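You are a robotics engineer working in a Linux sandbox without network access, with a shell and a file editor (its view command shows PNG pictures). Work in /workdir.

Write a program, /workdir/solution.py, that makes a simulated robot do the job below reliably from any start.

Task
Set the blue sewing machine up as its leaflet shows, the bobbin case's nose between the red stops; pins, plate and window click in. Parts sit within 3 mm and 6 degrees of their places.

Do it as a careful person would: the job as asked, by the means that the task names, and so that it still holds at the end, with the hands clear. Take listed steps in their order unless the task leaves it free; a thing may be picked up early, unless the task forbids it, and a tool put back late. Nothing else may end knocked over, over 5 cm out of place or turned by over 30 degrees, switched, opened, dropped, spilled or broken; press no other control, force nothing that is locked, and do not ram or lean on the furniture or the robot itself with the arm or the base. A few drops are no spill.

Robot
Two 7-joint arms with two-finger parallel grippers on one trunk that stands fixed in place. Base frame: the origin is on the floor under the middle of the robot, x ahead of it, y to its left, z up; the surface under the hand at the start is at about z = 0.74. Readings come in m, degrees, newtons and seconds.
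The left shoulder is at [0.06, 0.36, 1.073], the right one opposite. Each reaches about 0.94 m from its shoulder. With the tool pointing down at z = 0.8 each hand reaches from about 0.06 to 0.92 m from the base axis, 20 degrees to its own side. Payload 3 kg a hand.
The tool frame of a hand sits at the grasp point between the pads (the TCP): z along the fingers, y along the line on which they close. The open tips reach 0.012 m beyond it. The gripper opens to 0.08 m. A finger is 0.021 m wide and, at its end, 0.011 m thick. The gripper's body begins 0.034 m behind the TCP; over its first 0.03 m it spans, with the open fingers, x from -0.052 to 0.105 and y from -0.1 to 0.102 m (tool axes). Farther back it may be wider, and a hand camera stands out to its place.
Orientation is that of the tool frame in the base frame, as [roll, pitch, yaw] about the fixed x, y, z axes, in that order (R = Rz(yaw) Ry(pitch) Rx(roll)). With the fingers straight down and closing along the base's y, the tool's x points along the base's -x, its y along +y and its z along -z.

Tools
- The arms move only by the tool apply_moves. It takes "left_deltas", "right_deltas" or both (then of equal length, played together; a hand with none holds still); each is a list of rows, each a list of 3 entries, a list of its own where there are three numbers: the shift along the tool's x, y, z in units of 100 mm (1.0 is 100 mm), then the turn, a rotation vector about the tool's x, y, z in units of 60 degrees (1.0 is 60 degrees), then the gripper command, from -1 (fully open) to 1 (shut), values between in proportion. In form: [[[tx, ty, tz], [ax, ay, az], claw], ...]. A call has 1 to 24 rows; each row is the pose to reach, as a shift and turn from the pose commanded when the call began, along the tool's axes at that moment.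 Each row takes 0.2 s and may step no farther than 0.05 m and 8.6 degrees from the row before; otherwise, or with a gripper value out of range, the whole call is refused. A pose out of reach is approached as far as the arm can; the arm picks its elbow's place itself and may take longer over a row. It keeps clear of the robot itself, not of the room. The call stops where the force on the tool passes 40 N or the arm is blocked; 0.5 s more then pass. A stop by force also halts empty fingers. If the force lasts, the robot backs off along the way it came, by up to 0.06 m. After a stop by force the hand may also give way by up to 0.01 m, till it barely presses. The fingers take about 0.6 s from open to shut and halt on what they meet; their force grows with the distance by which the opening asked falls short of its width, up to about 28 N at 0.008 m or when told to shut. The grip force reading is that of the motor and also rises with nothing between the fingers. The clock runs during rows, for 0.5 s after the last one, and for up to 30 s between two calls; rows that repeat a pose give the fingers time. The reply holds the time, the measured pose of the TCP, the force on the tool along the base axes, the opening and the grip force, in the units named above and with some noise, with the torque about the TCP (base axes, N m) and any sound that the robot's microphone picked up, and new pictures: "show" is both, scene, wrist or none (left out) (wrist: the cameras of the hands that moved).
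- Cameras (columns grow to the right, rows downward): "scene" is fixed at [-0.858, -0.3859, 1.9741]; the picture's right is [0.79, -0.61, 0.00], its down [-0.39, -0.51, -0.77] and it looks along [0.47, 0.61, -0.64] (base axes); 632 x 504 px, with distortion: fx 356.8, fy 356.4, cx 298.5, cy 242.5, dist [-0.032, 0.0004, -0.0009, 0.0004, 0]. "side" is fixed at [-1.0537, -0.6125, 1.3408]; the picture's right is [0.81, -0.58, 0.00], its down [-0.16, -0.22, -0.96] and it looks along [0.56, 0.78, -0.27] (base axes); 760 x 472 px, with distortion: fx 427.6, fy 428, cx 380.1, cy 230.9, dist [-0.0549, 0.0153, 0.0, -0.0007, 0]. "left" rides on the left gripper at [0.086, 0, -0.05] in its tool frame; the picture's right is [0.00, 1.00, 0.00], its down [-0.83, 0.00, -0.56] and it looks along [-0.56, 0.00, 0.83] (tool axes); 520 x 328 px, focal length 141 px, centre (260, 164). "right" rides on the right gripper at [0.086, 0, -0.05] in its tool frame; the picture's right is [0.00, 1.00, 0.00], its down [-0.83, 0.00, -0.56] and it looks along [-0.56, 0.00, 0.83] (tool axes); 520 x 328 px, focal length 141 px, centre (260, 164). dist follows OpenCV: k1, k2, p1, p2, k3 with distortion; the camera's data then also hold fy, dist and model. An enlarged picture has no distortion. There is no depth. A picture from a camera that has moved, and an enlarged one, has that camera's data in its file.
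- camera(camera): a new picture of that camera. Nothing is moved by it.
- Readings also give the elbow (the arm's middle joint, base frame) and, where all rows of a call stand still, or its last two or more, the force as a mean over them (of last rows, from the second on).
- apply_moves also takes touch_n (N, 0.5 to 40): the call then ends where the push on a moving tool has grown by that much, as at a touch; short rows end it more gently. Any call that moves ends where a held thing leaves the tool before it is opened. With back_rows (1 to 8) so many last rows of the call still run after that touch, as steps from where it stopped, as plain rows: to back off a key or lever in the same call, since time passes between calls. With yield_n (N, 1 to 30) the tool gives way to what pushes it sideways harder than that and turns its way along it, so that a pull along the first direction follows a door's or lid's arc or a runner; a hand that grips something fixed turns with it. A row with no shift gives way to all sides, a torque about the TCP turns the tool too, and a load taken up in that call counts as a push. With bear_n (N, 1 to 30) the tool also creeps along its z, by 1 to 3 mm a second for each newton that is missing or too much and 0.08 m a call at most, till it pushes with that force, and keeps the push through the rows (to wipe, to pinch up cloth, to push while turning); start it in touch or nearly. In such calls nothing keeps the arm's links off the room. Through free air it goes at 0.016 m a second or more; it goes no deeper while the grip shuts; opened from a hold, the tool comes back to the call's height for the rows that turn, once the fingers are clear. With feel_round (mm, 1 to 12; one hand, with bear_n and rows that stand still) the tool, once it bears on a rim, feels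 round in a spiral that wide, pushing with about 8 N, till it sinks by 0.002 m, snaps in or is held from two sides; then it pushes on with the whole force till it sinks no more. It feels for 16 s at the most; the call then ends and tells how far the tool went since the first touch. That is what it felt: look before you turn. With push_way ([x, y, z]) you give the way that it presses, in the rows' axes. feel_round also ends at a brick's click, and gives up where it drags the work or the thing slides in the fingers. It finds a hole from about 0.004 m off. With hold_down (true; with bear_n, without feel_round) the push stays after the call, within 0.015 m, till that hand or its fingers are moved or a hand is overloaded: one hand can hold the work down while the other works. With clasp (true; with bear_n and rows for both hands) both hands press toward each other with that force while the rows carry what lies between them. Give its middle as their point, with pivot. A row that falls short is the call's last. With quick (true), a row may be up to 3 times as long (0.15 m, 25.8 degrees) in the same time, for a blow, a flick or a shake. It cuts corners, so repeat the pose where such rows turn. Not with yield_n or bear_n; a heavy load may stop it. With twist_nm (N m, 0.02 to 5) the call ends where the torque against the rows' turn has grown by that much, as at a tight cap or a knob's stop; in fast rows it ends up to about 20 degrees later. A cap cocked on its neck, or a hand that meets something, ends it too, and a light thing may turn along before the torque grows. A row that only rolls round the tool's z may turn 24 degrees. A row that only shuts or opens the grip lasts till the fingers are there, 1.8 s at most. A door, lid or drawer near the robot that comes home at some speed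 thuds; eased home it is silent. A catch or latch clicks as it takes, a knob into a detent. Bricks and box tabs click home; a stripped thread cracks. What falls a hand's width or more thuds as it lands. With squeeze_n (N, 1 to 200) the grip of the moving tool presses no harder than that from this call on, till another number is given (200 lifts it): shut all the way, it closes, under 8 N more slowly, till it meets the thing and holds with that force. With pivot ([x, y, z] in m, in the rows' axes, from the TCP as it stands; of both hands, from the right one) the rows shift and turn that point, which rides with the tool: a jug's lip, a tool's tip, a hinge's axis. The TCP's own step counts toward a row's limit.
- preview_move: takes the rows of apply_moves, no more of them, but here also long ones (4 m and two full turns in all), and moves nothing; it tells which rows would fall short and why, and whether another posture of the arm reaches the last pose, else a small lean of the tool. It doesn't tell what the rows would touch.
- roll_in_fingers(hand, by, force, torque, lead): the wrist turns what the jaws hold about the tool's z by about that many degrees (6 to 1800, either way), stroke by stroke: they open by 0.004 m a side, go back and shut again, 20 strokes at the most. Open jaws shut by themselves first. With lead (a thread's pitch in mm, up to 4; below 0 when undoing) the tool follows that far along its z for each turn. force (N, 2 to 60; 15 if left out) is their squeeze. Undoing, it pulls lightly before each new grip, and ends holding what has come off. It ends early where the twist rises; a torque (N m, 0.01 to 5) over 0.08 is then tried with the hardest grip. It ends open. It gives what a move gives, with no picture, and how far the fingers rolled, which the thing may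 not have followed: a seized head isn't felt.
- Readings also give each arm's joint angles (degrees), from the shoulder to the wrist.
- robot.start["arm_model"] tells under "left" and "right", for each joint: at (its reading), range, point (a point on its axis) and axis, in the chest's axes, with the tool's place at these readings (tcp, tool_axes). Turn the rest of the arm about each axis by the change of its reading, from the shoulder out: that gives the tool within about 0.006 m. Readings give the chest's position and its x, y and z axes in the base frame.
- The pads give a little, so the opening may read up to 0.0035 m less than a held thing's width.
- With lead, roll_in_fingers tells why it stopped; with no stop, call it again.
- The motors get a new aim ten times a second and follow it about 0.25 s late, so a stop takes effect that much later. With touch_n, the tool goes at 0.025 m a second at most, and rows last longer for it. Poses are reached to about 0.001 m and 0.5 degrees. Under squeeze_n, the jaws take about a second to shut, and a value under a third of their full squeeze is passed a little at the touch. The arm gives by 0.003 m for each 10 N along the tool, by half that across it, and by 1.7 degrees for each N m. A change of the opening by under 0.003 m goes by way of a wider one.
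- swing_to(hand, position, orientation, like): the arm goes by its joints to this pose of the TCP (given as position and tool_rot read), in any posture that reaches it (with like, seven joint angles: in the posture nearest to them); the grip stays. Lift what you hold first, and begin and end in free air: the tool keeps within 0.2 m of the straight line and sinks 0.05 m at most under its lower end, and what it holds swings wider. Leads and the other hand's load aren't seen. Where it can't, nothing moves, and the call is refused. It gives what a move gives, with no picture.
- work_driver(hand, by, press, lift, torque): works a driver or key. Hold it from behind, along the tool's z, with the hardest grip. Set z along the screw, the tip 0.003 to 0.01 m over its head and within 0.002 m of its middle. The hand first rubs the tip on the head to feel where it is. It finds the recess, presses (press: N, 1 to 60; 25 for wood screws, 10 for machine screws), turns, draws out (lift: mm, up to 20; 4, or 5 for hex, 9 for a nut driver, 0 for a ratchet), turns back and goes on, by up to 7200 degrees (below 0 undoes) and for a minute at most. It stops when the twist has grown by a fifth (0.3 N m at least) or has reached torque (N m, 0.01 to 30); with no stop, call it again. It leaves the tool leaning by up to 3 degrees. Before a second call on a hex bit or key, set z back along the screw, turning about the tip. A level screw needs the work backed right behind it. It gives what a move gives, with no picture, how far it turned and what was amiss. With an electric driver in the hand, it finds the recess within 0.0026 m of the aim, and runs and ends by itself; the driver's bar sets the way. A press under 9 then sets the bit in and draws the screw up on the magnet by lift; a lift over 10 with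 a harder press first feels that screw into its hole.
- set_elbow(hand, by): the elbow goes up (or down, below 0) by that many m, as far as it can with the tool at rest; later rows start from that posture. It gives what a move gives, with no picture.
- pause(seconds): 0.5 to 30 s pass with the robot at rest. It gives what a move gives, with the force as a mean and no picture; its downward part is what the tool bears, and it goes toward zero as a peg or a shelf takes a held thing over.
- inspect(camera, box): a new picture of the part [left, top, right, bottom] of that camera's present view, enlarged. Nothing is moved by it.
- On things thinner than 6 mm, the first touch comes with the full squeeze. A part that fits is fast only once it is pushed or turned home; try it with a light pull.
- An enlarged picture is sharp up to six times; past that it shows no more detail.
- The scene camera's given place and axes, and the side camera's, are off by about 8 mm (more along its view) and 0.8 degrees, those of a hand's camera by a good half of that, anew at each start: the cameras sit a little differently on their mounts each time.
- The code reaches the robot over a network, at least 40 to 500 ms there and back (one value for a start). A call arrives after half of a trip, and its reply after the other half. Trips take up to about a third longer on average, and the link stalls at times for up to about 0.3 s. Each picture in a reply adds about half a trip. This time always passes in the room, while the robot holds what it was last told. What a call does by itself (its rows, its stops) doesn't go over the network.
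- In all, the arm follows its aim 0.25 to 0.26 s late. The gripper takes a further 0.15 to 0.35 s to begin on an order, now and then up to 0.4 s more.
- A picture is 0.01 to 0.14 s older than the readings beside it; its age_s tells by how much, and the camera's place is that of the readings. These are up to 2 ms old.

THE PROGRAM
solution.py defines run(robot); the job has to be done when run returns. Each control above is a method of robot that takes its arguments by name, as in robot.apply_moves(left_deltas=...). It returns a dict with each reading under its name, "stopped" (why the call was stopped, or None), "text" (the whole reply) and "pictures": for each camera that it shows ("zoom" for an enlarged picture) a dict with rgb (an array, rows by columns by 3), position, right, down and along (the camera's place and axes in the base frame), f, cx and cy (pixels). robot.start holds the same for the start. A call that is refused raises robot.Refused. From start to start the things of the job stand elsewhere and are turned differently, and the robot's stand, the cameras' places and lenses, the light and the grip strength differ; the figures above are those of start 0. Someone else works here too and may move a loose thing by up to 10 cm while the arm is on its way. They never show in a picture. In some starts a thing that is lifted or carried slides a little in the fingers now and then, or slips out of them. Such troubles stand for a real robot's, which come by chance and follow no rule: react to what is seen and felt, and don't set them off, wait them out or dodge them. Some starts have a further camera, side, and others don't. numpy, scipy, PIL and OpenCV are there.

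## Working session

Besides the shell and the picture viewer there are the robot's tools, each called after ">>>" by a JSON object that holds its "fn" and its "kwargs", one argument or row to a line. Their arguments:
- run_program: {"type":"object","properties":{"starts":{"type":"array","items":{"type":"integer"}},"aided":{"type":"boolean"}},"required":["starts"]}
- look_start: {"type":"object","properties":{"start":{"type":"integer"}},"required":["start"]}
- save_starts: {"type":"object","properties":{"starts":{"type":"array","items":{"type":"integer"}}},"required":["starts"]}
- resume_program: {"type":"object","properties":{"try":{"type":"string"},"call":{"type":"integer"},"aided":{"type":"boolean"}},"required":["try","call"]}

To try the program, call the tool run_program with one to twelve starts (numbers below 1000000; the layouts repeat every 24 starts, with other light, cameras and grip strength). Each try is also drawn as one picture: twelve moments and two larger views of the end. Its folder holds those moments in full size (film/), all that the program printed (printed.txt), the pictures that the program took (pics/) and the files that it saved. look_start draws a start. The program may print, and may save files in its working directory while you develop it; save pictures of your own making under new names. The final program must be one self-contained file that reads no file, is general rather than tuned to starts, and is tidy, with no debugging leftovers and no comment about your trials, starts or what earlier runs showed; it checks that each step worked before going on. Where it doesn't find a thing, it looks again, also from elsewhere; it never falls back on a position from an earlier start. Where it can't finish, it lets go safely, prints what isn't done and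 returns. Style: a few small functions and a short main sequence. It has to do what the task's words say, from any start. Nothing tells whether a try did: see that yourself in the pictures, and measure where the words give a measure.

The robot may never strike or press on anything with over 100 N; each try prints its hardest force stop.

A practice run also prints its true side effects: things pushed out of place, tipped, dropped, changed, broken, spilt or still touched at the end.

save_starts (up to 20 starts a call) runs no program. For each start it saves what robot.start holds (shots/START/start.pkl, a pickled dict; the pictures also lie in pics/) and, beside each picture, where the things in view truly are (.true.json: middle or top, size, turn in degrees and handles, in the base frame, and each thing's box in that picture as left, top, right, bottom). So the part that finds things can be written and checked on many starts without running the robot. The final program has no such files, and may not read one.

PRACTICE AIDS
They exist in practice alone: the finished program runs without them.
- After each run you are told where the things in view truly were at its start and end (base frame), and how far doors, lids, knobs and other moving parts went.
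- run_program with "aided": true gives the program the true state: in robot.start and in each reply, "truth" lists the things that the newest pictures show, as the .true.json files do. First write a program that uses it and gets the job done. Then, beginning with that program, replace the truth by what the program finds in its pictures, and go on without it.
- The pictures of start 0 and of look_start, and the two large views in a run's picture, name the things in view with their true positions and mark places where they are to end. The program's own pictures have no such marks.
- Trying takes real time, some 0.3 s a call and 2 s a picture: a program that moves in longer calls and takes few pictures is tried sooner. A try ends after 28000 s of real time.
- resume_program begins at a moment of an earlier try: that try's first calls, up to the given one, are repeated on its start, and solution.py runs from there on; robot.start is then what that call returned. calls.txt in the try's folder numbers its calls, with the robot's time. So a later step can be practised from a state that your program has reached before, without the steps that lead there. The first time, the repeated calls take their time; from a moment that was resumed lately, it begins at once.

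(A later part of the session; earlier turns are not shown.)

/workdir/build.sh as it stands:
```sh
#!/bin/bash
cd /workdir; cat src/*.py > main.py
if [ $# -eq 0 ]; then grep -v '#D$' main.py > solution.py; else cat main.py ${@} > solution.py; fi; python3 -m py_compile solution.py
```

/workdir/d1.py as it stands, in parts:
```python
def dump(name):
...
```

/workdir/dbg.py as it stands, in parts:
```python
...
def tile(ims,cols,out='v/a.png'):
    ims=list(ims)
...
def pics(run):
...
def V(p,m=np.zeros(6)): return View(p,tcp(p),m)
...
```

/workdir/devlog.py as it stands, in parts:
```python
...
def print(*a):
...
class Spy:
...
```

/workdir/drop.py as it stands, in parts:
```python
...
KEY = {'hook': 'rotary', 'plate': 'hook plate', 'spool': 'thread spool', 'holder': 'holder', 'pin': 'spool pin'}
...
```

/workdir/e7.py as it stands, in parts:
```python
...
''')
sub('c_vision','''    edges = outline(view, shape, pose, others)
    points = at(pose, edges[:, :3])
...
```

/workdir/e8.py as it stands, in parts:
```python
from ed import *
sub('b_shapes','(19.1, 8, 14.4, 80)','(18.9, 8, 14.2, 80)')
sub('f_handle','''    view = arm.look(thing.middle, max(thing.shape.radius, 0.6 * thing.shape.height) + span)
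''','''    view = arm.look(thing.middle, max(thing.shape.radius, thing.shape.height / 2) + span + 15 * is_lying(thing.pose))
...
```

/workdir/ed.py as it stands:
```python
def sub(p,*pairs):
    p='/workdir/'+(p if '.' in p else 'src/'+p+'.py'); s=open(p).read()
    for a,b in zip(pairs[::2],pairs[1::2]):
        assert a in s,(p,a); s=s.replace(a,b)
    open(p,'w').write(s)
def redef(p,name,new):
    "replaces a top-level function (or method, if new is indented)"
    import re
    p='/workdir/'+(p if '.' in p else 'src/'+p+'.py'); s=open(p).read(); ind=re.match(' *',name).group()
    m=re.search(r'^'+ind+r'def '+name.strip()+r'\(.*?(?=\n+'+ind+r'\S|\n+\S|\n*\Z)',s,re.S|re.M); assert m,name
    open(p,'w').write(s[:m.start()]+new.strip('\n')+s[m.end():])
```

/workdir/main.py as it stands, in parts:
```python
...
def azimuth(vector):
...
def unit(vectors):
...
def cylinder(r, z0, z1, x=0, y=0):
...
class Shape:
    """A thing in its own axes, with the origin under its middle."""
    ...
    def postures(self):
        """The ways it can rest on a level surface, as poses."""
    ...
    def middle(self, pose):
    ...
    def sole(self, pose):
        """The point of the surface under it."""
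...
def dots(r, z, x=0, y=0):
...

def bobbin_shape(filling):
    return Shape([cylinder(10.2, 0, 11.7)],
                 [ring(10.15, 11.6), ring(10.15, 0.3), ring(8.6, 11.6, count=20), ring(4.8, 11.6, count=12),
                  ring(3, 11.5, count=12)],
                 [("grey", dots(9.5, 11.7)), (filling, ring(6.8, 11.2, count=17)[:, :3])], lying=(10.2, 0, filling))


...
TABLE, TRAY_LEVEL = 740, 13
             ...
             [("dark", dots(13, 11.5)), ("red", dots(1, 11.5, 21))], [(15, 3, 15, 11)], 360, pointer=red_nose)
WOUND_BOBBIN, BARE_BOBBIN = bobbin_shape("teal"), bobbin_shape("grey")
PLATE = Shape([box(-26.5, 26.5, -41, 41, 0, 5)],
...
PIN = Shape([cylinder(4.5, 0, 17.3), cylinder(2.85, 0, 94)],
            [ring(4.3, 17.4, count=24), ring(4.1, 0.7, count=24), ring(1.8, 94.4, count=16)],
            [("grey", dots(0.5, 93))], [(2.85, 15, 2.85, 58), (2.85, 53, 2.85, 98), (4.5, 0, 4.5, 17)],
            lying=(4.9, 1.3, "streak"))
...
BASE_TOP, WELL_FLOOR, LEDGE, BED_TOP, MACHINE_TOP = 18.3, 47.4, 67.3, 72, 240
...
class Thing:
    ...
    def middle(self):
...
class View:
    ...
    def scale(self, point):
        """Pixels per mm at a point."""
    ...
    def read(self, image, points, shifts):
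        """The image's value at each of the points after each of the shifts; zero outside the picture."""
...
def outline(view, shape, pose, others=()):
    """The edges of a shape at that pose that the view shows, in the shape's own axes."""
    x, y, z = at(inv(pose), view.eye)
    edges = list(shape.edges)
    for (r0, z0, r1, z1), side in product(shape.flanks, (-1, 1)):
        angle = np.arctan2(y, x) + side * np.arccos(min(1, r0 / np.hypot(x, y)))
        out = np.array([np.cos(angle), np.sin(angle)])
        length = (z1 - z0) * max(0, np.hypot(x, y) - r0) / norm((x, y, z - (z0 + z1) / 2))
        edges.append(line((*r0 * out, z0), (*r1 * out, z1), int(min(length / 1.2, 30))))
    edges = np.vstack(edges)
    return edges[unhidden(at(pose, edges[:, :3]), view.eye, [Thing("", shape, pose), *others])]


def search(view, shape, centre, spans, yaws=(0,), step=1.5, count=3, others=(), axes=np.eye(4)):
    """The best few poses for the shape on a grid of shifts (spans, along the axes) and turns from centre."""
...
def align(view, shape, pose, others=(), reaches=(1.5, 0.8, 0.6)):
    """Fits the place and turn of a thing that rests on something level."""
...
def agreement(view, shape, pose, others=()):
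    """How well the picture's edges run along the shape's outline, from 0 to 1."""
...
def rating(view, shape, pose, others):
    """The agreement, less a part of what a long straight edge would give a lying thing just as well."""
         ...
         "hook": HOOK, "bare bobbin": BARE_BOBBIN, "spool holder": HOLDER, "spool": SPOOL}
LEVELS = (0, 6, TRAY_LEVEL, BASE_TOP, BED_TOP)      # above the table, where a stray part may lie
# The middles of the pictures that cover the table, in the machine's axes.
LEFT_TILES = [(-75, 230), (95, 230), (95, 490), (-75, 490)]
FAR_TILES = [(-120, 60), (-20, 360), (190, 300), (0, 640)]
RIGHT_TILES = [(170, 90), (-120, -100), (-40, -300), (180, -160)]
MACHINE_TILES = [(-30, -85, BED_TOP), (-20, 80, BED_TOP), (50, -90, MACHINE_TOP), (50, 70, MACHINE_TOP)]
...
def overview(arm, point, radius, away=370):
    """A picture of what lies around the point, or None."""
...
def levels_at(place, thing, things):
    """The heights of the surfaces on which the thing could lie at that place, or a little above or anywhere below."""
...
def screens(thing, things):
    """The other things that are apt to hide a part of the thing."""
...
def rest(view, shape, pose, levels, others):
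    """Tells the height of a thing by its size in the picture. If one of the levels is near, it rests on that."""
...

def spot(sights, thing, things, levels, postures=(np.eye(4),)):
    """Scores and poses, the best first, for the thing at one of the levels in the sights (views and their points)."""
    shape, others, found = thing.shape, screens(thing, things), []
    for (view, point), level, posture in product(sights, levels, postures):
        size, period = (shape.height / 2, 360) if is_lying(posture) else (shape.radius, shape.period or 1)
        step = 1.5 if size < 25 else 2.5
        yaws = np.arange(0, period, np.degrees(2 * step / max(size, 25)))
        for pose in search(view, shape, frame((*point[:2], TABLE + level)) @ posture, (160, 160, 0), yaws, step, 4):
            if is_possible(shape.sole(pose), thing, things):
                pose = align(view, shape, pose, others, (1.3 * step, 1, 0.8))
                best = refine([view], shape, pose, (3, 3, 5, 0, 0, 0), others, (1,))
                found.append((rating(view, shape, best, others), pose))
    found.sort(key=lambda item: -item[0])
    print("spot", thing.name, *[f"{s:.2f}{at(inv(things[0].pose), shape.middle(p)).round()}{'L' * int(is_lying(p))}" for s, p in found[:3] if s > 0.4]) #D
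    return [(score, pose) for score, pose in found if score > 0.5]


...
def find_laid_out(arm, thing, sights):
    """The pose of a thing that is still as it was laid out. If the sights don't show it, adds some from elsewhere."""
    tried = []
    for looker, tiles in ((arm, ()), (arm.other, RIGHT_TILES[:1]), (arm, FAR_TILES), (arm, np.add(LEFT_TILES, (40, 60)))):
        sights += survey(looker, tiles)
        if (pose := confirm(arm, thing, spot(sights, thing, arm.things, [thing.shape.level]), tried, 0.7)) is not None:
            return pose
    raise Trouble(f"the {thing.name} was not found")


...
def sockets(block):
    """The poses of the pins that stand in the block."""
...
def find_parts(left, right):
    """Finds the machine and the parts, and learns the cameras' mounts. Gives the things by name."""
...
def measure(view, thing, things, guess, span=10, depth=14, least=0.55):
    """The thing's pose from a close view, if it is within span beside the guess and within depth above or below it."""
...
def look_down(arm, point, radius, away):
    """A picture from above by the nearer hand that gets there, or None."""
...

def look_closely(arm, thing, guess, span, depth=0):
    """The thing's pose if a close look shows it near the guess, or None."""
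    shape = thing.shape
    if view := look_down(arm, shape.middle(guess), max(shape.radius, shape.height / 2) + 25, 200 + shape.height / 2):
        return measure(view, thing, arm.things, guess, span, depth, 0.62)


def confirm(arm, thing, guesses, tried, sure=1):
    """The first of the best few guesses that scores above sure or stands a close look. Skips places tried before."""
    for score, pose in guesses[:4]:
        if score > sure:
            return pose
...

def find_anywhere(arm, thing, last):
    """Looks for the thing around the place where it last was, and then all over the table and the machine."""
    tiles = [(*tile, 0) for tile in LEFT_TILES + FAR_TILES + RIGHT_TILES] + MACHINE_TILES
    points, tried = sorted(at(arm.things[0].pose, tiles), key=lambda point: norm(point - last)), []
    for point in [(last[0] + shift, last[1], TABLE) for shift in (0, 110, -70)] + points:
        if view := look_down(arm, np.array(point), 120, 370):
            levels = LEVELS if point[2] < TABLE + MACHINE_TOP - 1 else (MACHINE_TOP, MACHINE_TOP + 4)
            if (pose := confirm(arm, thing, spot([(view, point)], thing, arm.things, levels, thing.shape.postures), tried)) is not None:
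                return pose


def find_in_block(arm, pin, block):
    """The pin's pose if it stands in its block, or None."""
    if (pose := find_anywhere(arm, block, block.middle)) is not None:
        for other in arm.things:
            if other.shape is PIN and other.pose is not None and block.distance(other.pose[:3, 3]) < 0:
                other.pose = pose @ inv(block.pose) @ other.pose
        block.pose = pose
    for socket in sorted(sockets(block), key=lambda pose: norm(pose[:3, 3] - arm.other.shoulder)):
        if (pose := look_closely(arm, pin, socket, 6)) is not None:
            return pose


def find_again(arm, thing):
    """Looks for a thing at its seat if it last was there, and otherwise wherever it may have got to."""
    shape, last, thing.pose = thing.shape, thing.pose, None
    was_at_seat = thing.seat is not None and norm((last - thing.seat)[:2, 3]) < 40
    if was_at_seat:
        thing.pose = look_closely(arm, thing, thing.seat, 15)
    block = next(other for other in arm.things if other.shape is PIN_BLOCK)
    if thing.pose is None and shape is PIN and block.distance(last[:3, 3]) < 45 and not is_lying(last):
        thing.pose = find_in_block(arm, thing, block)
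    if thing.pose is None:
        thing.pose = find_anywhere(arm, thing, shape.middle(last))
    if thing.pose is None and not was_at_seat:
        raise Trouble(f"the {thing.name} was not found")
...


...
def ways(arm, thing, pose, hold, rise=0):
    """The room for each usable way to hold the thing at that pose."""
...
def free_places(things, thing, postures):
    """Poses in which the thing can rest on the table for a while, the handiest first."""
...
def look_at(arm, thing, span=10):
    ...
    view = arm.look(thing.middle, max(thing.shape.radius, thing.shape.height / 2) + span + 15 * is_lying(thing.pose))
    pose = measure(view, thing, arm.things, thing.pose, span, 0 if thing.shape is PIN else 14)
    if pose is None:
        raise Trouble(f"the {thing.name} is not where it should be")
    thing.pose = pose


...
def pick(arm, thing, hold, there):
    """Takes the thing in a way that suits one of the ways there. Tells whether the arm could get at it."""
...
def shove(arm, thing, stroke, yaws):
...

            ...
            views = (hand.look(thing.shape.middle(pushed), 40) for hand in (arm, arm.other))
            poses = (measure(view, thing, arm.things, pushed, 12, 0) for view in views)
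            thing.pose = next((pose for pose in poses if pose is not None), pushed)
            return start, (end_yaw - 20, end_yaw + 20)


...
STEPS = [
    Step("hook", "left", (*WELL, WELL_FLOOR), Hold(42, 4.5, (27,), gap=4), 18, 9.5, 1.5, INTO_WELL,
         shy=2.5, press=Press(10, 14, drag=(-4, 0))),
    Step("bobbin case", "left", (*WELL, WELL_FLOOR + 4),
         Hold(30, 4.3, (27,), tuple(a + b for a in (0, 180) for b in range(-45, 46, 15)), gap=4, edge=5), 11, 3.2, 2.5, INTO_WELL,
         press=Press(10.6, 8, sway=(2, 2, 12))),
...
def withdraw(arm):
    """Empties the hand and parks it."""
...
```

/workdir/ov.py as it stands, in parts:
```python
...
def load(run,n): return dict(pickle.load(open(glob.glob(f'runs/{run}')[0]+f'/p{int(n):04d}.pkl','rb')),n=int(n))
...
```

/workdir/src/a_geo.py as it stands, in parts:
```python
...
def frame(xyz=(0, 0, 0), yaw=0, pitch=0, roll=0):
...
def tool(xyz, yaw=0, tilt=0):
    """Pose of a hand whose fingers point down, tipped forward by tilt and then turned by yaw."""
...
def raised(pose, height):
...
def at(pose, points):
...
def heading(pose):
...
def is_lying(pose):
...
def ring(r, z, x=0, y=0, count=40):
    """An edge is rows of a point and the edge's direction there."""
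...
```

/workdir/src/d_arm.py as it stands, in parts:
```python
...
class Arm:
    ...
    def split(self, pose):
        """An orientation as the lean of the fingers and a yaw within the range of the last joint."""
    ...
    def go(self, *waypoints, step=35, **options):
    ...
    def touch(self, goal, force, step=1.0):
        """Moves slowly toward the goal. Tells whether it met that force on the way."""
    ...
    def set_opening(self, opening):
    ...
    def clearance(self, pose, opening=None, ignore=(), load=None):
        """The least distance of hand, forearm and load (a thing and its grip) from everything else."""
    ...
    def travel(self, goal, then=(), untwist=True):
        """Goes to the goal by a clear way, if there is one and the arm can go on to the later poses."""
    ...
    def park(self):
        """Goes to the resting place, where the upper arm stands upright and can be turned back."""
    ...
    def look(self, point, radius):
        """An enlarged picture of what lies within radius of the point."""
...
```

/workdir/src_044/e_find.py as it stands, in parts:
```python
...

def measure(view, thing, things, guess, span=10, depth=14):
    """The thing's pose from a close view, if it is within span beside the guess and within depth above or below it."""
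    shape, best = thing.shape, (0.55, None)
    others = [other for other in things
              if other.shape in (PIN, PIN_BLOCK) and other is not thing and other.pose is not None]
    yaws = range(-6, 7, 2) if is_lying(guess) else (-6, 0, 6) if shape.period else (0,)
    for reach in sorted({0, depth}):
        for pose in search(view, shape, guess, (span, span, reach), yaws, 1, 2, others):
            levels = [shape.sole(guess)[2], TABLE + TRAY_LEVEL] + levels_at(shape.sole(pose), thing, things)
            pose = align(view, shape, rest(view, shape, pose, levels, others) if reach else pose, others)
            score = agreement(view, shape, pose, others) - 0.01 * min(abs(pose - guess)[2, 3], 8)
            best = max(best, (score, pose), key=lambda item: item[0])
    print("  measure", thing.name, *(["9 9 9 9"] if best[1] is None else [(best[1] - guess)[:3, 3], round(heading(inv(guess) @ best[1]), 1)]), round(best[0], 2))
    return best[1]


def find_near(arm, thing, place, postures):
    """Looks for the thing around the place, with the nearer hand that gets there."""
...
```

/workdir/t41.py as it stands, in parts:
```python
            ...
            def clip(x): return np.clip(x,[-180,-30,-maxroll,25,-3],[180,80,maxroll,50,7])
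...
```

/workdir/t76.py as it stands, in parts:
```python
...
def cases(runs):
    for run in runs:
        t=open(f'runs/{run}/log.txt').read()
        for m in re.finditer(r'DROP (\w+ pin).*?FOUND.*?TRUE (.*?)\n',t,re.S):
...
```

```bash
cd /workdir && cat > lay.py <<'E'
def tumble(arm, thing, hold, spot_, yaw, tilt=-63, z=30):
    hold = replace(hold, tilts=(27,), offsets=((0, 0, 0),))
    here = ways(arm, thing, thing.pose, hold)
    pick(arm, thing, hold, here)
    for place in islice(free_places(arm.things, thing, [np.eye(4)]), spot_, None):
        for y in yaw, yaw + 20, yaw - 20:
            hand = tool(place[:3, 3] + (0, 0, z), y, tilt)
            if arm.clearance(hand) > 0.5 and arm.travel(raised(hand, 25), [hand]):
                arm.touch(hand, 2, 3); arm.set_opening(arm.width + 8); arm.held = None
                arm.go(raised(arm.pose, 50)); print('DROP', thing.name, at(inv(arm.things[0].pose), thing.middle).round())
                return
def shoot(left, right, thing):
    left.park()
    rep = left.robot.camera(camera='scene')
    key = KEY.get(thing.name.split()[-1], thing.name)
    xs = [x for x in rep['truth'] if key in x['name']]
    c = 1000 * np.array(xs[0]['centre']) if xs else thing.middle
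    print('TRUE', thing.name, xs)
    thing.pose = frame(np.r_[c[:2], TABLE])
    for arm in left, right:
        overview(arm, np.r_[c[:2] + (30, -40), TABLE], 120, 370)
        overview(arm, c, 36, 206)
        overview(arm, c, 30, 160)
def run(robot):
    robot = Spy(robot); things = []
    arms = {side: Arm(robot, side, things) for side in ("left", "right")}
    left, right = arms['left'], arms['right']; left.other, right.other = right, left
    parts = find_parts(left, right); dump('found')
    for name, spot_, yaw in LAYS:
        thing = parts[name]; step = next(s for s in STEPS if s.name == name)
        try:
            tumble(left, thing, step.hold, spot_, yaw); shoot(left, right, thing)
        except Trouble as t: print('Stopped', t); withdraw(left)
    dump('end')
LAYS = [('bare bobbin', 3, 150), ('wound bobbin', 6, 120), ('spool holder', 5, 170), ('bobbin case', 5, 130), ('hook', 5, 150)]
E
./build.sh devlog.py d1.py drop.py lay.py; python3 -c "import solution" && rm -f log.txt
```

```text
(no output)
```

```bash
cd /workdir && sed -i "s/^LAYS = .*/LAYS = [('bare bobbin', 3, -150), ('wound bobbin', 6, -120), ('spool holder', 5, -170), ('bobbin case', 5, -130), ('hook', 5, -150)]/" lay.py && ./build.sh devlog.py d1.py drop.py lay.py; tail -1 solution.py
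```

```text
LAYS = [('bare bobbin', 3, -150), ('wound bobbin', 6, -120), ('spool holder', 5, -170), ('bobbin case', 5, -130), ('hook', 5, -150)]
```

>>> {"fn": "run_program", "kwargs": {
  "starts": [2,3],
  "aided": true
}}

```text
start 2: the program ran to its end; ended at 370 s after 268 calls; force stops 0; side effects: none; picture: runs/061_start2/film.png
truly, at the start (base frame, m): rotary hook middle [0.701, 0.024, 0.746], turned -75.0 degrees; bobbin case middle [0.557, 0.128, 0.746], turned -54.0 degrees; wound bobbin middle [0.54, 0.19, 0.746], turned -123.0 degrees; bare bobbin middle [0.528, 0.259, 0.746], turned -19.0 degrees; flat-bed attachment middle [0.813, 0.357, 0.766], turned 57.0 degrees; spool felt middle [0.696, 0.197, 0.755], turned -91.0 degrees; spool felt middle [0.696, 0.127, 0.755], turned -91.0 degrees; sewing cone middle [0.561, 0.398, 0.788], turned -168.0 degrees; thread spool middle [0.514, -0.009, 0.768], turned 167.0 degrees; spool holder middle [0.621, 0.031, 0.746], turned 32.0 degrees; hook plate middle [0.698, 0.332, 0.755], turned -91.0 degrees; bobbin window middle [0.697, 0.252, 0.758], turned -91.0 degrees; spool pin middle [0.833, 0.081, 0.793], turned -105.0 degrees; spool pin middle [0.819, 0.028, 0.793], turned -105.0 degrees; blue sewing machine stitch dial middle [0.665, -0.312, 0.875], turned to 0.0 degrees (shut 0.0, open 240.0); blue sewing machine middle [0.658, -0.2, 0.869], turned -90.0 degrees
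truly, at the end (base frame, m): rotary hook middle [0.522, 0.137, 0.761], turned 120.0 degrees; bobbin case middle [0.635, 0.156, 0.746], turned 175.0 degrees; wound bobbin middle [0.517, -0.101, 0.749], turned 130.0 degrees; bare bobbin middle [0.517, -0.061, 0.749], turned 121.0 degrees; flat-bed attachment middle [0.813, 0.357, 0.766], turned 57.0 degrees; spool felt middle [0.696, 0.197, 0.755], turned -91.0 degrees; spool felt middle [0.696, 0.127, 0.755], turned -91.0 degrees; sewing cone middle [0.561, 0.398, 0.788], turned -168.0 degrees; thread spool middle [0.513, -0.011, 0.768], turned 168.0 degrees; spool holder middle [0.493, -0.147, 0.746], turned -130.0 degrees; hook plate middle [0.698, 0.332, 0.755], turned -91.0 degrees; bobbin window middle [0.697, 0.252, 0.758], turned -91.0 degrees; spool pin middle [0.833, 0.081, 0.793], turned -105.0 degrees; spool pin middle [0.819, 0.028, 0.793], turned -105.0 degrees; small parts board middle [0.697, 0.242, 0.746], turned -91.0 degrees; spool pin block middle [0.826, 0.054, 0.751], turned -105.0 degrees
truly, parts that move: blue sewing machine stitch dial turns from 0 (shut) to 240 (open) degrees: 0 at the start, 0 to 0 on the way, 0 at the end; blue sewing machine handwheel turns from 0 (shut) to 360 (open) degrees: 0 at the start, 0 to 0 on the way, 0 at the end

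start 3: the program ran to its end; ended at 339 s after 230 calls; force stops 0; side effects: none; picture: runs/061_start3/film.png
truly, at the start (base frame, m): rotary hook middle [0.519, 0.085, 0.746], turned -6.0 degrees; bobbin case middle [0.577, 0.064, 0.746], turned -169.0 degrees; wound bobbin middle [0.596, 0.196, 0.746], turned -100.0 degrees; bare bobbin middle [0.607, 0.25, 0.746], turned -116.0 degrees; flat-bed attachment middle [0.535, 0.307, 0.766], turned 88.0 degrees; spool felt middle [0.682, 0.254, 0.755], turned -87.0 degrees; spool felt middle [0.685, 0.184, 0.755], turned -87.0 degrees; sewing cone middle [0.827, 0.391, 0.788], turned 163.0 degrees; thread spool middle [0.678, 0.07, 0.768], turned 73.0 degrees; spool holder middle [0.822, 0.199, 0.746], turned -157.0 degrees; hook plate middle [0.675, 0.389, 0.755], turned -87.0 degrees; bobbin window middle [0.679, 0.309, 0.758], turned -87.0 degrees; spool pin middle [0.785, 0.129, 0.793], turned -62.0 degrees; spool pin middle [0.811, 0.081, 0.793], turned -62.0 degrees; blue sewing machine stitch dial middle [0.665, -0.262, 0.875], turned to 0.0 degrees (shut 0.0, open 240.0); blue sewing machine middle [0.658, -0.15, 0.869], turned -90.0 degrees
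truly, at the end (base frame, m): rotary hook middle [0.522, 0.102, 0.76], turned 120.0 degrees; bobbin case middle [0.598, 0.187, 0.752], turned 149.0 degrees; wound bobbin middle [0.512, -0.006, 0.749], turned -50.0 degrees; bare bobbin middle [0.516, 0.027, 0.749], turned -61.0 degrees; flat-bed attachment middle [0.535, 0.307, 0.766], turned 88.0 degrees; spool felt middle [0.682, 0.254, 0.755], turned -87.0 degrees; spool felt middle [0.685, 0.184, 0.755], turned -87.0 degrees; sewing cone middle [0.827, 0.391, 0.788], turned 163.0 degrees; thread spool middle [0.678, 0.07, 0.768], turned 73.0 degrees; spool holder middle [0.822, 0.199, 0.746], turned -157.0 degrees; hook plate middle [0.675, 0.389, 0.755], turned -87.0 degrees; bobbin window middle [0.679, 0.309, 0.758], turned -87.0 degrees; spool pin middle [0.785, 0.129, 0.793], turned -62.0 degrees; spool pin middle [0.811, 0.081, 0.793], turned -62.0 degrees; small parts board middle [0.68, 0.299, 0.746], turned -87.0 degrees; spool pin block middle [0.798, 0.105, 0.751], turned -62.0 degrees
truly, parts that move: blue sewing machine stitch dial turns from 0 (shut) to 240 (open) degrees: 0 at the start, 0 to 0 on the way, 0 at the end; blue sewing machine handwheel turns from 0 (shut) to 360 (open) degrees: 0 at the start, 0 to 0 on the way, 0 at the end
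Stopped the fingers met something above the spool holder
```

```bash
cd /workdir && grep -h -E "^(TRUE|DROP|Stopped)" runs/061*/log.txt | cut -c1-260; cat > t84.py <<'E'
from dbg import *
ims=[]
for run in ('061_start2','061_start3'):
    n0=int(__import__('re').search(r'found: call (\d+)',open(f'runs/{run}/log.txt').read())[1])
    for p in pics('runs/'+run):
        if p['n']>n0 and 'mount' in p and not p['held']:
            v=V(p,p['mount']); 
            if abs(p['f']/141/ 1)>3.0 and p['cam']=='left':
                im=np.clip(p['rgb'],0,255).astype(np.uint8)[...,::-1][::-1,::-1][40:290,135:385].copy()
                cv2.putText(im,f"{run[-1]} {p['n']}",(3,14),0,.5,(0,255,255),1); ims.append(im)
print(len(ims)); tile(ims[:30],6)
E
python3 t84.py
```

```text
DROP bare bobbin [-139.  135.   29.]
TRUE bare bobbin [{'name': 'bare bobbin', 'centre': [0.517, -0.061, 0.749], 'size': [0.02, 0.02, 0.012], 'yaw': 121.0, 'tilt': 90, 'foot_top_z': [0.736, 0.763]}]
DROP wound bobbin [-141.   99.   30.]
TRUE wound bobbin [{'name': 'wound bobbin', 'centre': [0.517, -0.101, 0.749], 'size': [0.02, 0.02, 0.012], 'yaw': 130.0, 'tilt': 90, 'foot_top_z': [0.736, 0.763]}]
DROP spool holder [-139.   52.   30.]
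TRUE spool holder [{'name': 'spool holder', 'centre': [0.493, -0.147, 0.746], 'size': [0.034, 0.034, 0.013], 'yaw': -130.0, 'tilt': 180, 'foot_top_z': [0.74, 0.753]}]
DROP bobbin case [-57. 336.  29.]
TRUE bobbin case [{'name': 'bobbin case', 'centre': [0.635, 0.156, 0.746], 'size': [0.03, 0.041, 0.012], 'yaw': 175.0, 'tilt': 0, 'foot_top_z': [0.74, 0.752]}]
DROP hook [-136.  337.   30.]
TRUE hook [{'name': 'rotary hook', 'centre': [0.522, 0.137, 0.761], 'size': [0.042, 0.042, 0.011], 'yaw': 120.0, 'tilt': 90, 'foot_top_z': [0.735, 0.787]}]
DROP bare bobbin [-140.  175.   31.]
TRUE bare bobbin [{'name': 'bare bobbin', 'centre': [0.516, 0.027, 0.749], 'size': [0.02, 0.02, 0.012], 'yaw': -61.0, 'tilt': 90, 'foot_top_z': [0.736, 0.763]}]
DROP wound bobbin [-140.  139.   27.]
TRUE wound bobbin [{'name': 'wound bobbin', 'centre': [0.512, -0.006, 0.749], 'size': [0.02, 0.02, 0.012], 'yaw': -50.0, 'tilt': 90, 'foot_top_z': [0.736, 0.763]}]
Stopped the fingers met something above the spool holder
DROP bobbin case [-61. 340.  29.]
TRUE bobbin case [{'name': 'bobbin case', 'centre': [0.598, 0.187, 0.752], 'size': [0.03, 0.041, 0.012], 'yaw': 149.0, 'tilt': 90, 'foot_top_z': [0.729, 0.775]}]
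DROP hook [-137.  256.   30.]
TRUE hook [{'name': 'rotary hook', 'centre': [0.522, 0.102, 0.76], 'size': [0.042, 0.042, 0.011], 'yaw': 120.0, 'tilt': 90, 'foot_top_z': [0.731, 0.79]}]
37
```

View /workdir/v/a.png

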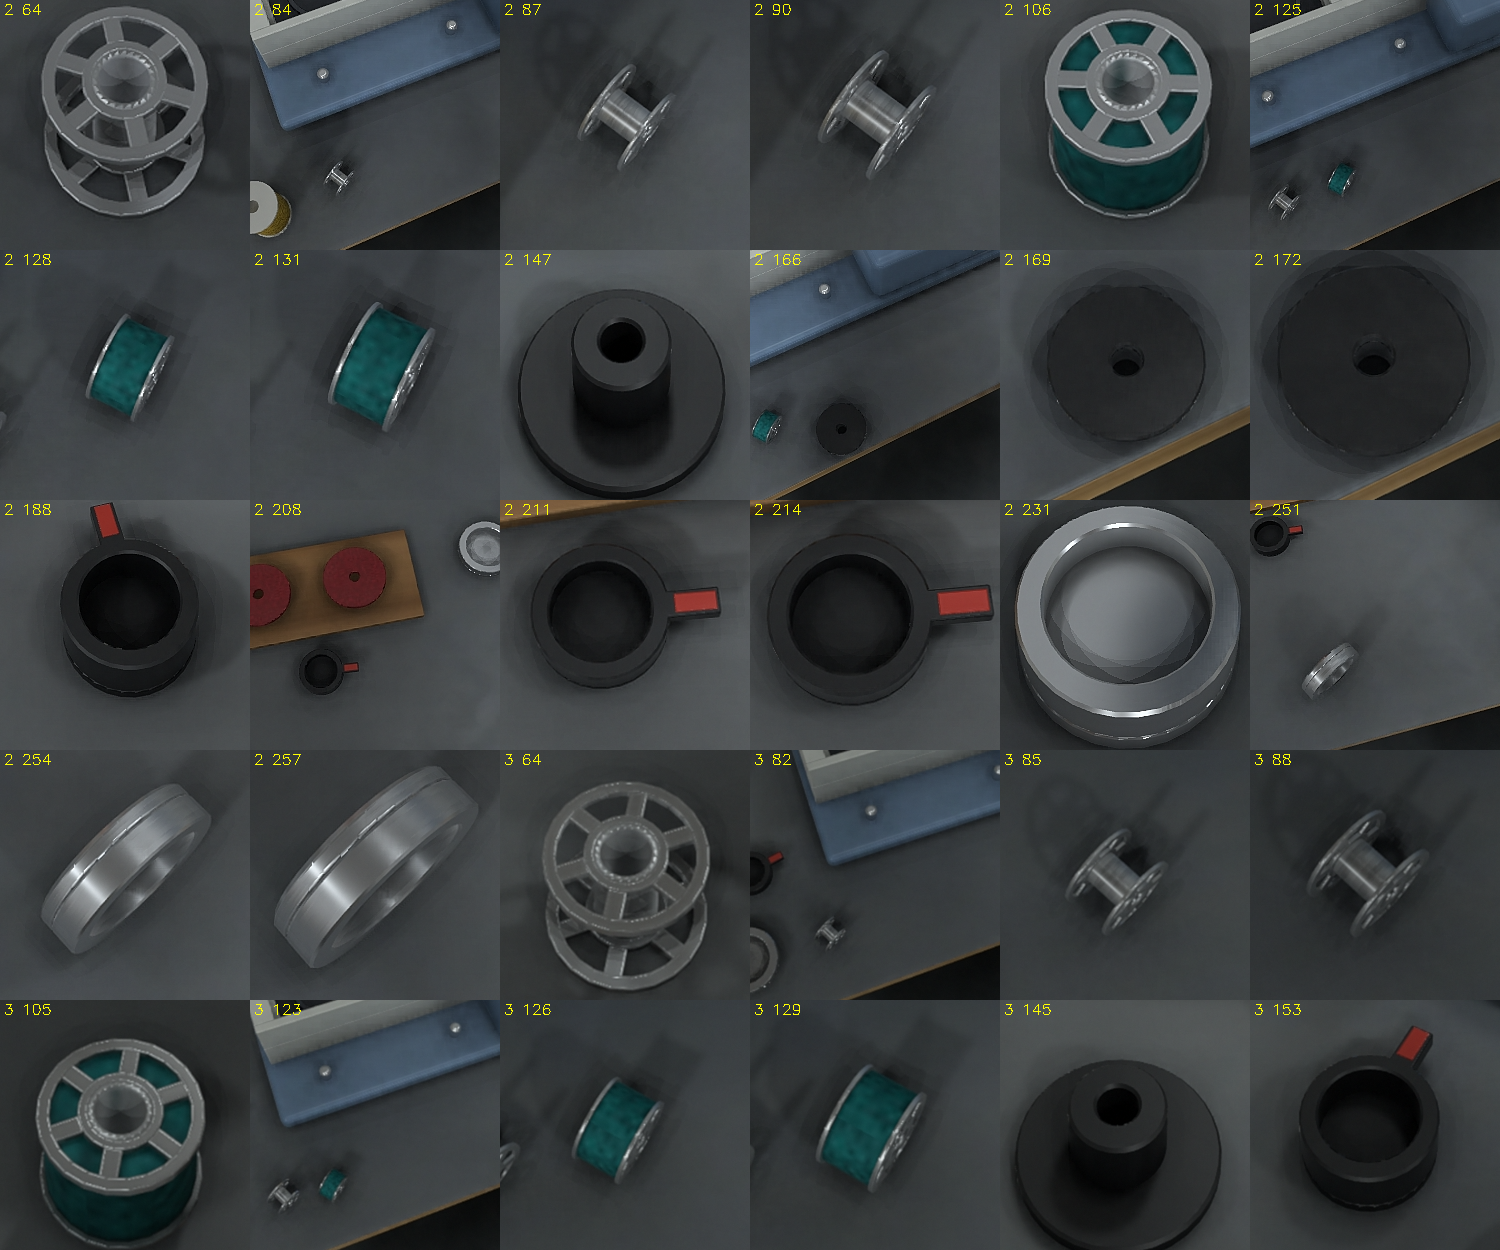

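```bash
cd /workdir && cat > t85.py <<'E'
from dbg import *
from ov import load
import main,re
CASES={'bare':[('061_start2',(517,-61),range(82,104)),('061_start3',(516,27),range(80,103)),('060_start158',(551,140),(483,489,518)),('061_start2',(517,-61),(125,)),('061_start3',(516,27),(123,))],
'wound':[('061_start2',(517,-101),range(123,145)),('061_start3',(512,-6),range(121,143))]}
def views(key):
    for run,c,ns in CASES[key]:
        for n in ns:
            try: p=load(run,n)
            except FileNotFoundError: continue
            if 'mount' in p and not p['held']: yield f'{run[-1]}:{n}',V(p,p['mount']),c
_outline=main.outline
def mk(limit):
    def outline(view,shape,pose,others=()):
        e=_outline(view,shape,pose,others)
        return e[abs((unit(at(inv(pose),view.eye)-e[:,:3])*e[:,3:]).sum(1))<limit]
    return outline
def best(v,sh,c):
    s=v.scale(np.r_[c,750]); step=1.5 if s<2 else 1
    ps=search(v,sh,frame((*c,TABLE))@sh.postures[1],(9,9,0),np.arange(0,360,6.9),step,4)
    ps=[align(v,sh,q,(),(1.3*step,1,.8)) for q in ps]
    if not ps: return 0,0,0,0
    q=max(ps,key=lambda q:rating(v,sh,q,()))
    return agreement(v,sh,q),rating(v,sh,q,()),norm(sh.middle(q)[:2]-c),azimuth(q[:3,2])%180
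def test(key,shapes,limits=(2,)):
    VS=list(views(key)); print(' '*18,' '.join(f'{n:>6s}/{v.scale(np.r_[c,750]):.1f}    ' for n,v,c in VS))
    for name,sh in shapes.items():
        for limit in limits:
            main.outline=mk(limit)
            print(f'{name:12s} {limit:4.2f}',' '.join('%2d/%2d %1d %3d   '%(100*a,100*r,min(d,9),y) for a,r,d,y in (best(v,sh,c) for n,v,c in VS)),flush=True)
if __name__=='__main__':
    B,W=BARE_BOBBIN,WOUND_BOBBIN
    def bare(r): return Shape([cylinder(10.2,0,1),cylinder(10.2,10.7,11.7),cylinder(r,0,11.7)],B.edges,B.colours,[(r,0.5,r,11.2)]*2,lying=(10.2,0,'streak'))
    test('bare',{'old':B,'3.4':bare(3.4),'3.9':bare(3.9),'4.4':bare(4.4)},(2,.8))
    def wound(r): return Shape([cylinder(10.2,0,1),cylinder(10.2,10.7,11.7),cylinder(r,0,11.7)],W.edges,W.colours,[(r,0.5,r,11.2)]*2,lying=(10.2,0,'teal'))
    test('wound',{'old':W,'9.3':wound(9.3),'9.8':wound(9.8)},(2,.8))
E
OMP_NUM_THREADS=1 python3 t85.py 2>&1 | cut -c1-280
```

```text
                     2:84/1.5       2:87/4.5       2:90/5.5       2:95/1.4       2:98/4.5      2:101/5.5       3:82/1.5       3:85/4.6       3:88/5.5       3:93/1.4       3:96/4.5       3:99/5.5      8:483/1.5      8:489/1.4      8:518/1.5      2:125/1.5      3:123/1.5    
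old          2.00 43/32 0  30    63/52 0  29    57/53 1  33    49/45 0  30    77/72 0  30    82/77 0  30    38/36 5  21    71/64 0  27    77/72 1  28    45/44 1  26    75/69 0  28    73/68 0  29    53/44 0  78    45/29 1  75    45/42 4 174    54/44 0  29    45/34 0  27   
old          0.80 65/60 0  30    71/56 1  28    68/52 1  28    51/46 1  31    85/81 0  30    88/84 0  30    57/55 4  21    78/67 0  26    79/70 1  26    52/51 2  25    80/76 0  27    85/82 0  28    54/54 6 156    40/40 7 132    58/58 6   8    64/58 1  31    49/39 5  26   
3.4          2.00 56/48 0  30    59/50 0  29    62/56 1  28    63/58 1  30    70/64 0  30    60/56 0  28    53/44 1  26    69/65 0  27    70/67 1  26    56/51 0  28    64/57 0  28    57/52 0  25    52/39 0  78    35/33 5  90    45/45 9 178    60/52 0  29    59/50 0  27   
3.4          0.80 70/63 0  31    75/66 0  30    70/64 1  28    68/63 1  31    70/64 0  31    69/63 0  30    72/62 1  28    84/78 0  28    83/80 1  27    66/61 0  27    61/55 0  27    66/61 1  28    50/50 5 156    41/32 1  76    54/54 9 179    69/66 1  31    63/56 1  27   
3.9          2.00 52/43 0  30    64/52 1  30    65/57 0  30    65/59 0  30    75/71 0  31    74/68 0  30    53/43 0  27    82/73 0  28    82/75 1  28    54/50 0  28    67/61 0  28    66/60 0  29    37/37 5 155    46/30 0  80    46/46 9 178    65/58 0  29    54/45 0  27   
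3.9          0.80 65/58 0  31    77/62 0  32    67/55 0  29    66/60 0  30    78/73 0  31    80/72 0  30    68/57 0  28    78/64 0  28    85/74 1  28    65/60 0  27    60/55 0  28    72/68 0  28    55/55 5 155    55/37 0  81    52/52 9 179    78/74 0  31    66/57 0  26   
4.4          2.00 52/42 0  30    54/45 1  31    43/31 0  29    57/52 0  30    65/62 0  30    72/67 0  30    50/39 0  28    51/42 0  27    66/57 1  27    45/41 0  27    63/58 0  28    61/57 0  29    53/39 0  82    41/39 0  87    45/45 9 178    56/49 0  29    49/40 0  28   
4.4          0.80 61/53 0  31    62/53 4  33    59/46 0  28    59/53 1  31    61/58 0  31    69/62 0  30    66/55 0  28    64/49 1  28    55/52 8  28    52/47 0  27    59/54 0  28    57/53 4 119    50/50 6 155    49/37 0  82    52/52 6   4    67/62 0  30    59/50 0  27   
                    2:125/1.5      2:128/4.6      2:131/5.5      2:136/1.4      2:139/4.6      2:142/5.5      3:123/1.5      3:126/4.5      3:129/5.4      3:134/1.4      3:137/4.6      3:140/5.5    
old          2.00 58/54 3  33    55/54 0  42    73/73 0  39    51/49 1  42    59/59 1  43    65/65 0  40    46/44 2  42    78/77 0  39    78/78 0  39    60/59 1  42    72/72 0  40    73/72 0  39   
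old          0.80 69/62 3  34    78/78 1  38    80/80 2  41    62/61 1  37    71/71 1  41    70/69 4  31    54/50 6  26    91/90 1  39    86/85 1  41    47/44 4  49    78/78 2  41    76/75 2  42   
9.3          2.00 60/55 0  38    77/71 0  39    79/75 0  40    38/31 1  35    79/76 0  39    78/71 0  39    53/47 0  38    83/79 0  39    82/79 0  40    53/49 1  39    71/67 0  39    72/66 0  39   
9.3          0.80 74/67 0  37    83/77 0  39    86/83 0  40    65/57 0  39    88/83 0  40    83/75 0  40    73/67 0  38    94/89 1  39    83/76 0  36    57/51 1  39    77/72 0  38    76/70 0  38   
9.8          2.00 52/45 0  38    49/45 0  42    64/58 0  40    53/48 1  43    79/79 0  39    76/74 0  40    51/43 1  38    78/74 1  39    67/60 0  38    49/45 1  39    66/65 0  38    55/53 0  39   
9.8          0.80 63/53 0  37    74/67 0  38    75/63 0  42    63/56 0  37    67/59 0  39    59/53 0  46    67/58 1  37    64/55 1  39    68/59 0  37    61/53 1  40    60/54 0  37    61/57 0  38   
```

```bash
cd /workdir && cp -r src src_060 && cat > e1.py <<'E'
from ed import *
redef('b_shapes','bobbin_shape','''def bobbin_shape(core, filling, lying):
    return Shape([cylinder(10.2, 0, 1), cylinder(10.2, 10.7, 11.7), cylinder(core, 0, 11.7)],
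                 [ring(10.15, 11.6), ring(10.15, 0.3), ring(8.6, 11.6, count=20), ring(4.8, 11.6, count=12),
                  ring(3, 11.5, count=12)],
                 [("grey", dots(9.5, 11.7)), (filling, ring(6.8, 11.2, count=17)[:, :3])],
                 [(core, 0.5, core, 11.2)] * 2, lying=(10.2, 0, lying))
''')
sub('b_shapes','bobbin_shape("teal"), bobbin_shape("grey")','bobbin_shape(9.3, "teal", "teal"), bobbin_shape(3.75, "grey", "streak")')
sub('c_vision','''    edges = np.vstack(edges)
    return''','''    edges = np.vstack(edges)
    edges = edges[abs((unit((x, y, z) - edges[:, :3]) * edges[:, 3:]).sum(1)) < 0.8]      # not those seen end on
    return''')
sub('e_find','''    return [(score, pose) for score, pose in found if score > 0.5]''','''    return [(score, pose) for score, pose in found if score > least]''')
sub('e_find','levels, postures=(np.eye(4),)):','levels, postures=(np.eye(4),), least=0.5):')
redef('e_find','measure','''def measure(view, thing, things, guess, span=10, depth=14):
    """The score and pose of the thing in a close view, within span beside the guess and depth above or below it."""
    shape, best = thing.shape, (0, None)
    others = screens(thing, things)
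    yaws = np.array((-6, 0, 6) if shape.period else (0,))
    if is_lying(guess):
        yaws = np.arange(-6, 7, 2) if shape.height > 20 else np.arange(-90, 90, 6)
    for reach, flip in product({0, depth}, (0, 180) if is_lying(guess) else (0,)):
        for pose in search(view, shape, guess, (span, span, reach), yaws + flip, 1, 2, others):
            levels = [shape.sole(guess)[2], TABLE + TRAY_LEVEL] + levels_at(shape.sole(pose), thing, things)
            pose = align(view, shape, rest(view, shape, pose, levels, others) if reach else pose, others)
            score = rating(view, shape, pose, others) - 0.01 * min(abs(pose - guess)[2, 3], 8)
            if score > best[0] and shape.sole(pose)[2] > TABLE - 2:
                best = score, pose
    print("  measure", thing.name, *(["9 9 9 9"] if best[1] is None else [(best[1] - guess)[:3, 3], round(heading(inv(guess) @ best[1]), 1)]), round(best[0], 2)) #D
    return best
''')
redef('e_find','look_closely','''def look_closely(arm, thing, guess, span, depth=0):
    """The thing's score and pose from a close look near the guess."""
    shape = thing.shape
    view = look_down(arm, shape.middle(guess), max(shape.radius, shape.height / 2) + 25, 200 + shape.height / 2)
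    return measure(view, thing, arm.things, guess, span, depth) if view else (0, None)


def first_clear(sightings, least=CLEAR):
    """The first pose that scores above least, or None."""
    return next((pose for score, pose in sightings if score > least), None)
''')
redef('e_find','confirm','''def close_looks(arm, thing, guesses, tried):
    """Scores and poses from close looks at the guesses, but for those tried before."""
    for _, guess in guesses:
        place = np.r_[thing.shape.middle(guess), 10 * is_lying(guess)]
        if all(norm(place - other) > 8 for other in tried):
            tried.append(place)
            yield look_closely(arm, thing, guess, 10, 14)
''')
sub('e_find','''        if (pose := confirm(arm, thing, spot(sights, thing, arm.things, [thing.shape.level]), tried, 0.7)) is not None:
            return pose
''','''        guesses = spot(sights, thing, arm.things, [thing.shape.level])[:4]
        sure = [(score, pose) for score, pose in guesses if score > 0.7]
        if (pose := first_clear(sure or close_looks(arm, thing, guesses, tried))) is not None:
            return pose
''')
redef('e_find','find_anywhere','''def sightings(arm, thing, last):
    """Looks for the thing around its last place, then all over the table and the machine, and at last at faint traces.

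    Gives a score and a pose for each close look."""
    tiles = [(*tile, 0) for tile in LEFT_TILES + FAR_TILES + RIGHT_TILES] + MACHINE_TILES
    points, tried, faint = sorted(at(arm.things[0].pose, tiles), key=lambda point: norm(point - last)), [], []
    for point in [(last[0] + shift, last[1], TABLE) for shift in (0, 110, -70)] + points:
        if view := look_down(arm, np.array(point), 120, 370):
            levels = LEVELS if point[2] < TABLE + MACHINE_TOP - 1 else (MACHINE_TOP, MACHINE_TOP + 4)
            guesses = spot([(view, point)], thing, arm.things, levels, thing.shape.postures, 0.3)[:4]
            faint += guesses
            yield from close_looks(arm, thing, [guess for guess in guesses if guess[0] > 0.5], tried)
    yield from islice(close_looks(arm, thing, sorted(faint, key=lambda guess: -guess[0]), tried), 8)


def find_anywhere(arm, thing, last, least=CLEAR):
    """The pose from the first clear sighting; if there is none, from the best one that scores above least."""
    best = least, None
    for score, pose in sightings(arm, thing, last):
        if score > best[0]:
            best = score, pose
        if score > CLEAR:
            break
    return best[1]
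''')
sub('e_find','''    for socket in sorted(sockets(block), key=lambda pose: norm(pose[:3, 3] - arm.other.shoulder)):
        if (pose := look_closely(arm, pin, socket, 6)) is not None:
            return pose
''','''    places = sorted(sockets(block), key=lambda pose: norm(pose[:3, 3] - arm.other.shoulder))
    return first_clear(look_closely(arm, pin, place, 6) for place in places)
''')
sub('e_find','thing.pose = look_closely(arm, thing, thing.seat, 15)','thing.pose = first_clear([look_closely(arm, thing, thing.seat, 15)])')
sub('e_find','find_anywhere(arm, thing, shape.middle(last))','find_anywhere(arm, thing, shape.middle(last), CLEAR if was_at_seat else 0.5)')
sub('e_find','''LEVELS = (0,''','''CLEAR = 0.62      # the score of a close look that leaves no doubt
LEVELS = (0,''')
sub('f_handle','''    pose = measure(view, thing, arm.things, thing.pose, span, 0 if thing.shape is PIN else 14)
    if pose is None:''','''    score, pose = measure(view, thing, arm.things, thing.pose, span, 0 if thing.shape is PIN else 14)
    if score < (0.45 if is_lying(thing.pose) else 0.55):''')
sub('f_handle','''            poses = (measure(view, thing, arm.things, pushed, 12, 0) for view in views)
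            thing.pose = next((pose for pose in poses if pose is not None), pushed)
''','''            fits = (measure(view, thing, arm.things, pushed, 12, 0) for view in views)
            thing.pose = first_clear(chain(fits, [(1, pushed)]), 0.55)
''')
E
python3 e1.py && ./build.sh devlog.py d1.py && cat t72.py && time OMP_NUM_THREADS=1 python3 t72.py 060 058 2>&1 | cut -c1-250
```

```text
"offline find_all on recorded surveys"
from sim import *
import sys,re,time
from multiprocessing import Pool
REN={'case':'bobbin case','wound':'wound bobbin','bare':'bare bobbin','holder':'spool holder','felt':'left felt','felt2':'right felt','block':'pin block'}
main.print=lambda *a:None
def one(d):
    k=int(d.split('start')[1])%24; P=pics(d); 
    try: L,R,T=ck(d.split('/')[1],'hook'); mount=L.mount; M=T['machine'].pose
    except Exception:
        l=[x for x in open(d+'/log.txt') if x.startswith('left ')][0]; mount=np.array([float(x) for x in re.findall(r'-?\d+\.?\d*',l)[1:7]]); M=[p for p in P if p['cam']=='left'][0]['things']['machine']
    sv=[p for p in P if p['cam']=='left'][:4]; sights=[(V(p,mount),at(M,(*t,0))) for p,t in zip(sv,LEFT_TILES)]
    A,_,TT=world(k); true={REN.get(n,n):t for n,t in TT.items()}
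    A.things[2:]=[]; A.things[0].pose=A.things[1].pose=M; sc={}
    def flo(arm,thing,sights):
        g=spot(sights,thing,arm.things,[thing.shape.level]); 
        if not g: sc[thing.name]=(0,0); return true[thing.name].pose
        far=[s for s,p in g if norm((p-g[0][1])[:2,3])>12]; sc[thing.name]=(g[0][0],max(far,default=0)); return g[0][1]
    main.find_laid_out=flo
    parts={n:Thing(n,s) for n,s in PARTS.items()}
    felt,_,plate=main.find_all(A,list(parts.values())[:3],sights)
    side=np.sign(at(inv(plate.pose),felt.middle)[1]); A.things.append(Thing("tray",TRAY,plate.pose@frame(yaw=90+90*side)@frame((0,-90,-TRAY_LEVEL))))
    main.find_all(A,list(parts.values())[3:],sights); o=d[5:]+f' L{k}'
    for n,t in parts.items():
        e=min(norm((t.middle-u.middle)[:2]) for u in true.values() if u.shape is t.shape)
        if e>12 or sc[n][0]<.7 or (sc[n][0]-sc[n][1]<.1 and 'felt' not in n): o+=f' | {n} {"WRONG " if e>12 else ""}e{e:.0f} {sc[n][0]:.2f}/{sc[n][1]:.2f}'
    return o
if __name__=='__main__':
    ds=[d for a in sys.argv[1:] for d in sorted(glob.glob(f'runs/{a}*')) if 'start95' not in d]
    with Pool(2) as P:
        for r in P.imap(one,ds): print(r,flush=True)
060_start145 L1 | bare bobbin e0 0.61/0.00
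060_start146 L2 | wound bobbin e0 0.00/0.00
060_start150 L6
060_start158 L14
058_start100 L4 | wound bobbin e1 0.69/0.00 | bare bobbin e1 0.59/0.00
058_start113 L17 | wound bobbin e1 0.70/0.00 | bare bobbin e1 0.70/0.00
058_start114 L18
058_start132 L12 | bare bobbin e1 0.61/0.00
real	1m23.527s
user	2m44.263s
sys	0m1.112s
```

```bash
cd /workdir && for r in 060_start145 060_start146 058_start100 058_start113 058_start132; do grep -E "^spot (wound|bare)" runs/$r/log.txt | head -3 | cut -c1-70 | tr '\n' ' '; echo; done; sed -n '/^spot wound/,+6p' runs/060_start146/log.txt | head -30 | cut -c1-150
```

```text
spot wound bobbin 0.81[-104.  461.    6.] spot bare bobbin 0.82[-104.  461.    6.] 0.70[-84. 509.   6.] 0.69[-13 spot wound bobbin 0.81[-104.  461.    6.] 
spot wound bobbin spot bare bobbin 0.77[-117.  390.    6.] 0.75[-129.  459.    6.] 0.64[ spot wound bobbin 
spot wound bobbin 0.69[-62. 405.   6.] 0.41[-60. 411.   6.] spot bare bobbin 0.71[-121.  390.    6.] 0.70[-90. 477.   6.] 0.69[-62 spot wound bobbin 0.69[-62. 405.   6.] 0.41[-60. 411.   6.] 
spot wound bobbin 0.70[-32. 328.   6.] 0.61[-34. 330.   6.] spot bare bobbin 0.81[-77. 400.   6.] 0.74[-46. 529.   6.] 0.70[-32. 3 spot wound bobbin 0.70[-32. 328.   6.] 0.61[-34. 330.   6.] 
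spot wound bobbin 0.76[-63. 408.   6.] spot bare bobbin 0.76[-63. 408.   6.] 0.75[-93. 260.   6.] 0.71[-85. 4 spot wound bobbin 0.76[-63. 408.   6.] 
spot wound bobbin
spot hook 0.89[ 44. 225.   6.] 0.78[ 43. 224.   6.] 0.66[ 49. 228.   6.]
spot bare bobbin 0.77[-117.  390.    6.] 0.75[-129.  459.    6.] 0.64[ 44. 224.   6.]
spot spool holder 0.90[-38. 232.   6.] 0.70[-72. 632.   6.] 0.62[-105.  321.    6.]
spot spool 0.92[-145.  192.   28.] 0.63[ 31. 228.  28.] 0.52[ 35. 227.  28.]
spot spool 0.92[-145.  192.   28.] 0.63[ 31. 228.  28.] 0.52[ 35. 227.  28.]
spot cone 0.91[-95. 599.  48.] 0.72[-97. 595.  48.] 0.67[-92. 603.  48.]
spot wound bobbin
   [65] pic
spot wound bobbin
   [70] pic
   [73] pic
   [76] pic
   [79] pic
spot wound bobbin 0.80[-117.  391.    6.]
spot bare bobbin 0.75[-129.  459.    6.]
== clear: call 79, clock 123, cpu 28
== hook: call 79, clock 123, cpu 28
  left way (285, 15, (0, 0, 0)) 10.5 (240, 15, (0, 0, 0)) 11.4
   [83] pic
  measure hook [-0.11 -1.09  0.  ] -0.0 0.9
```

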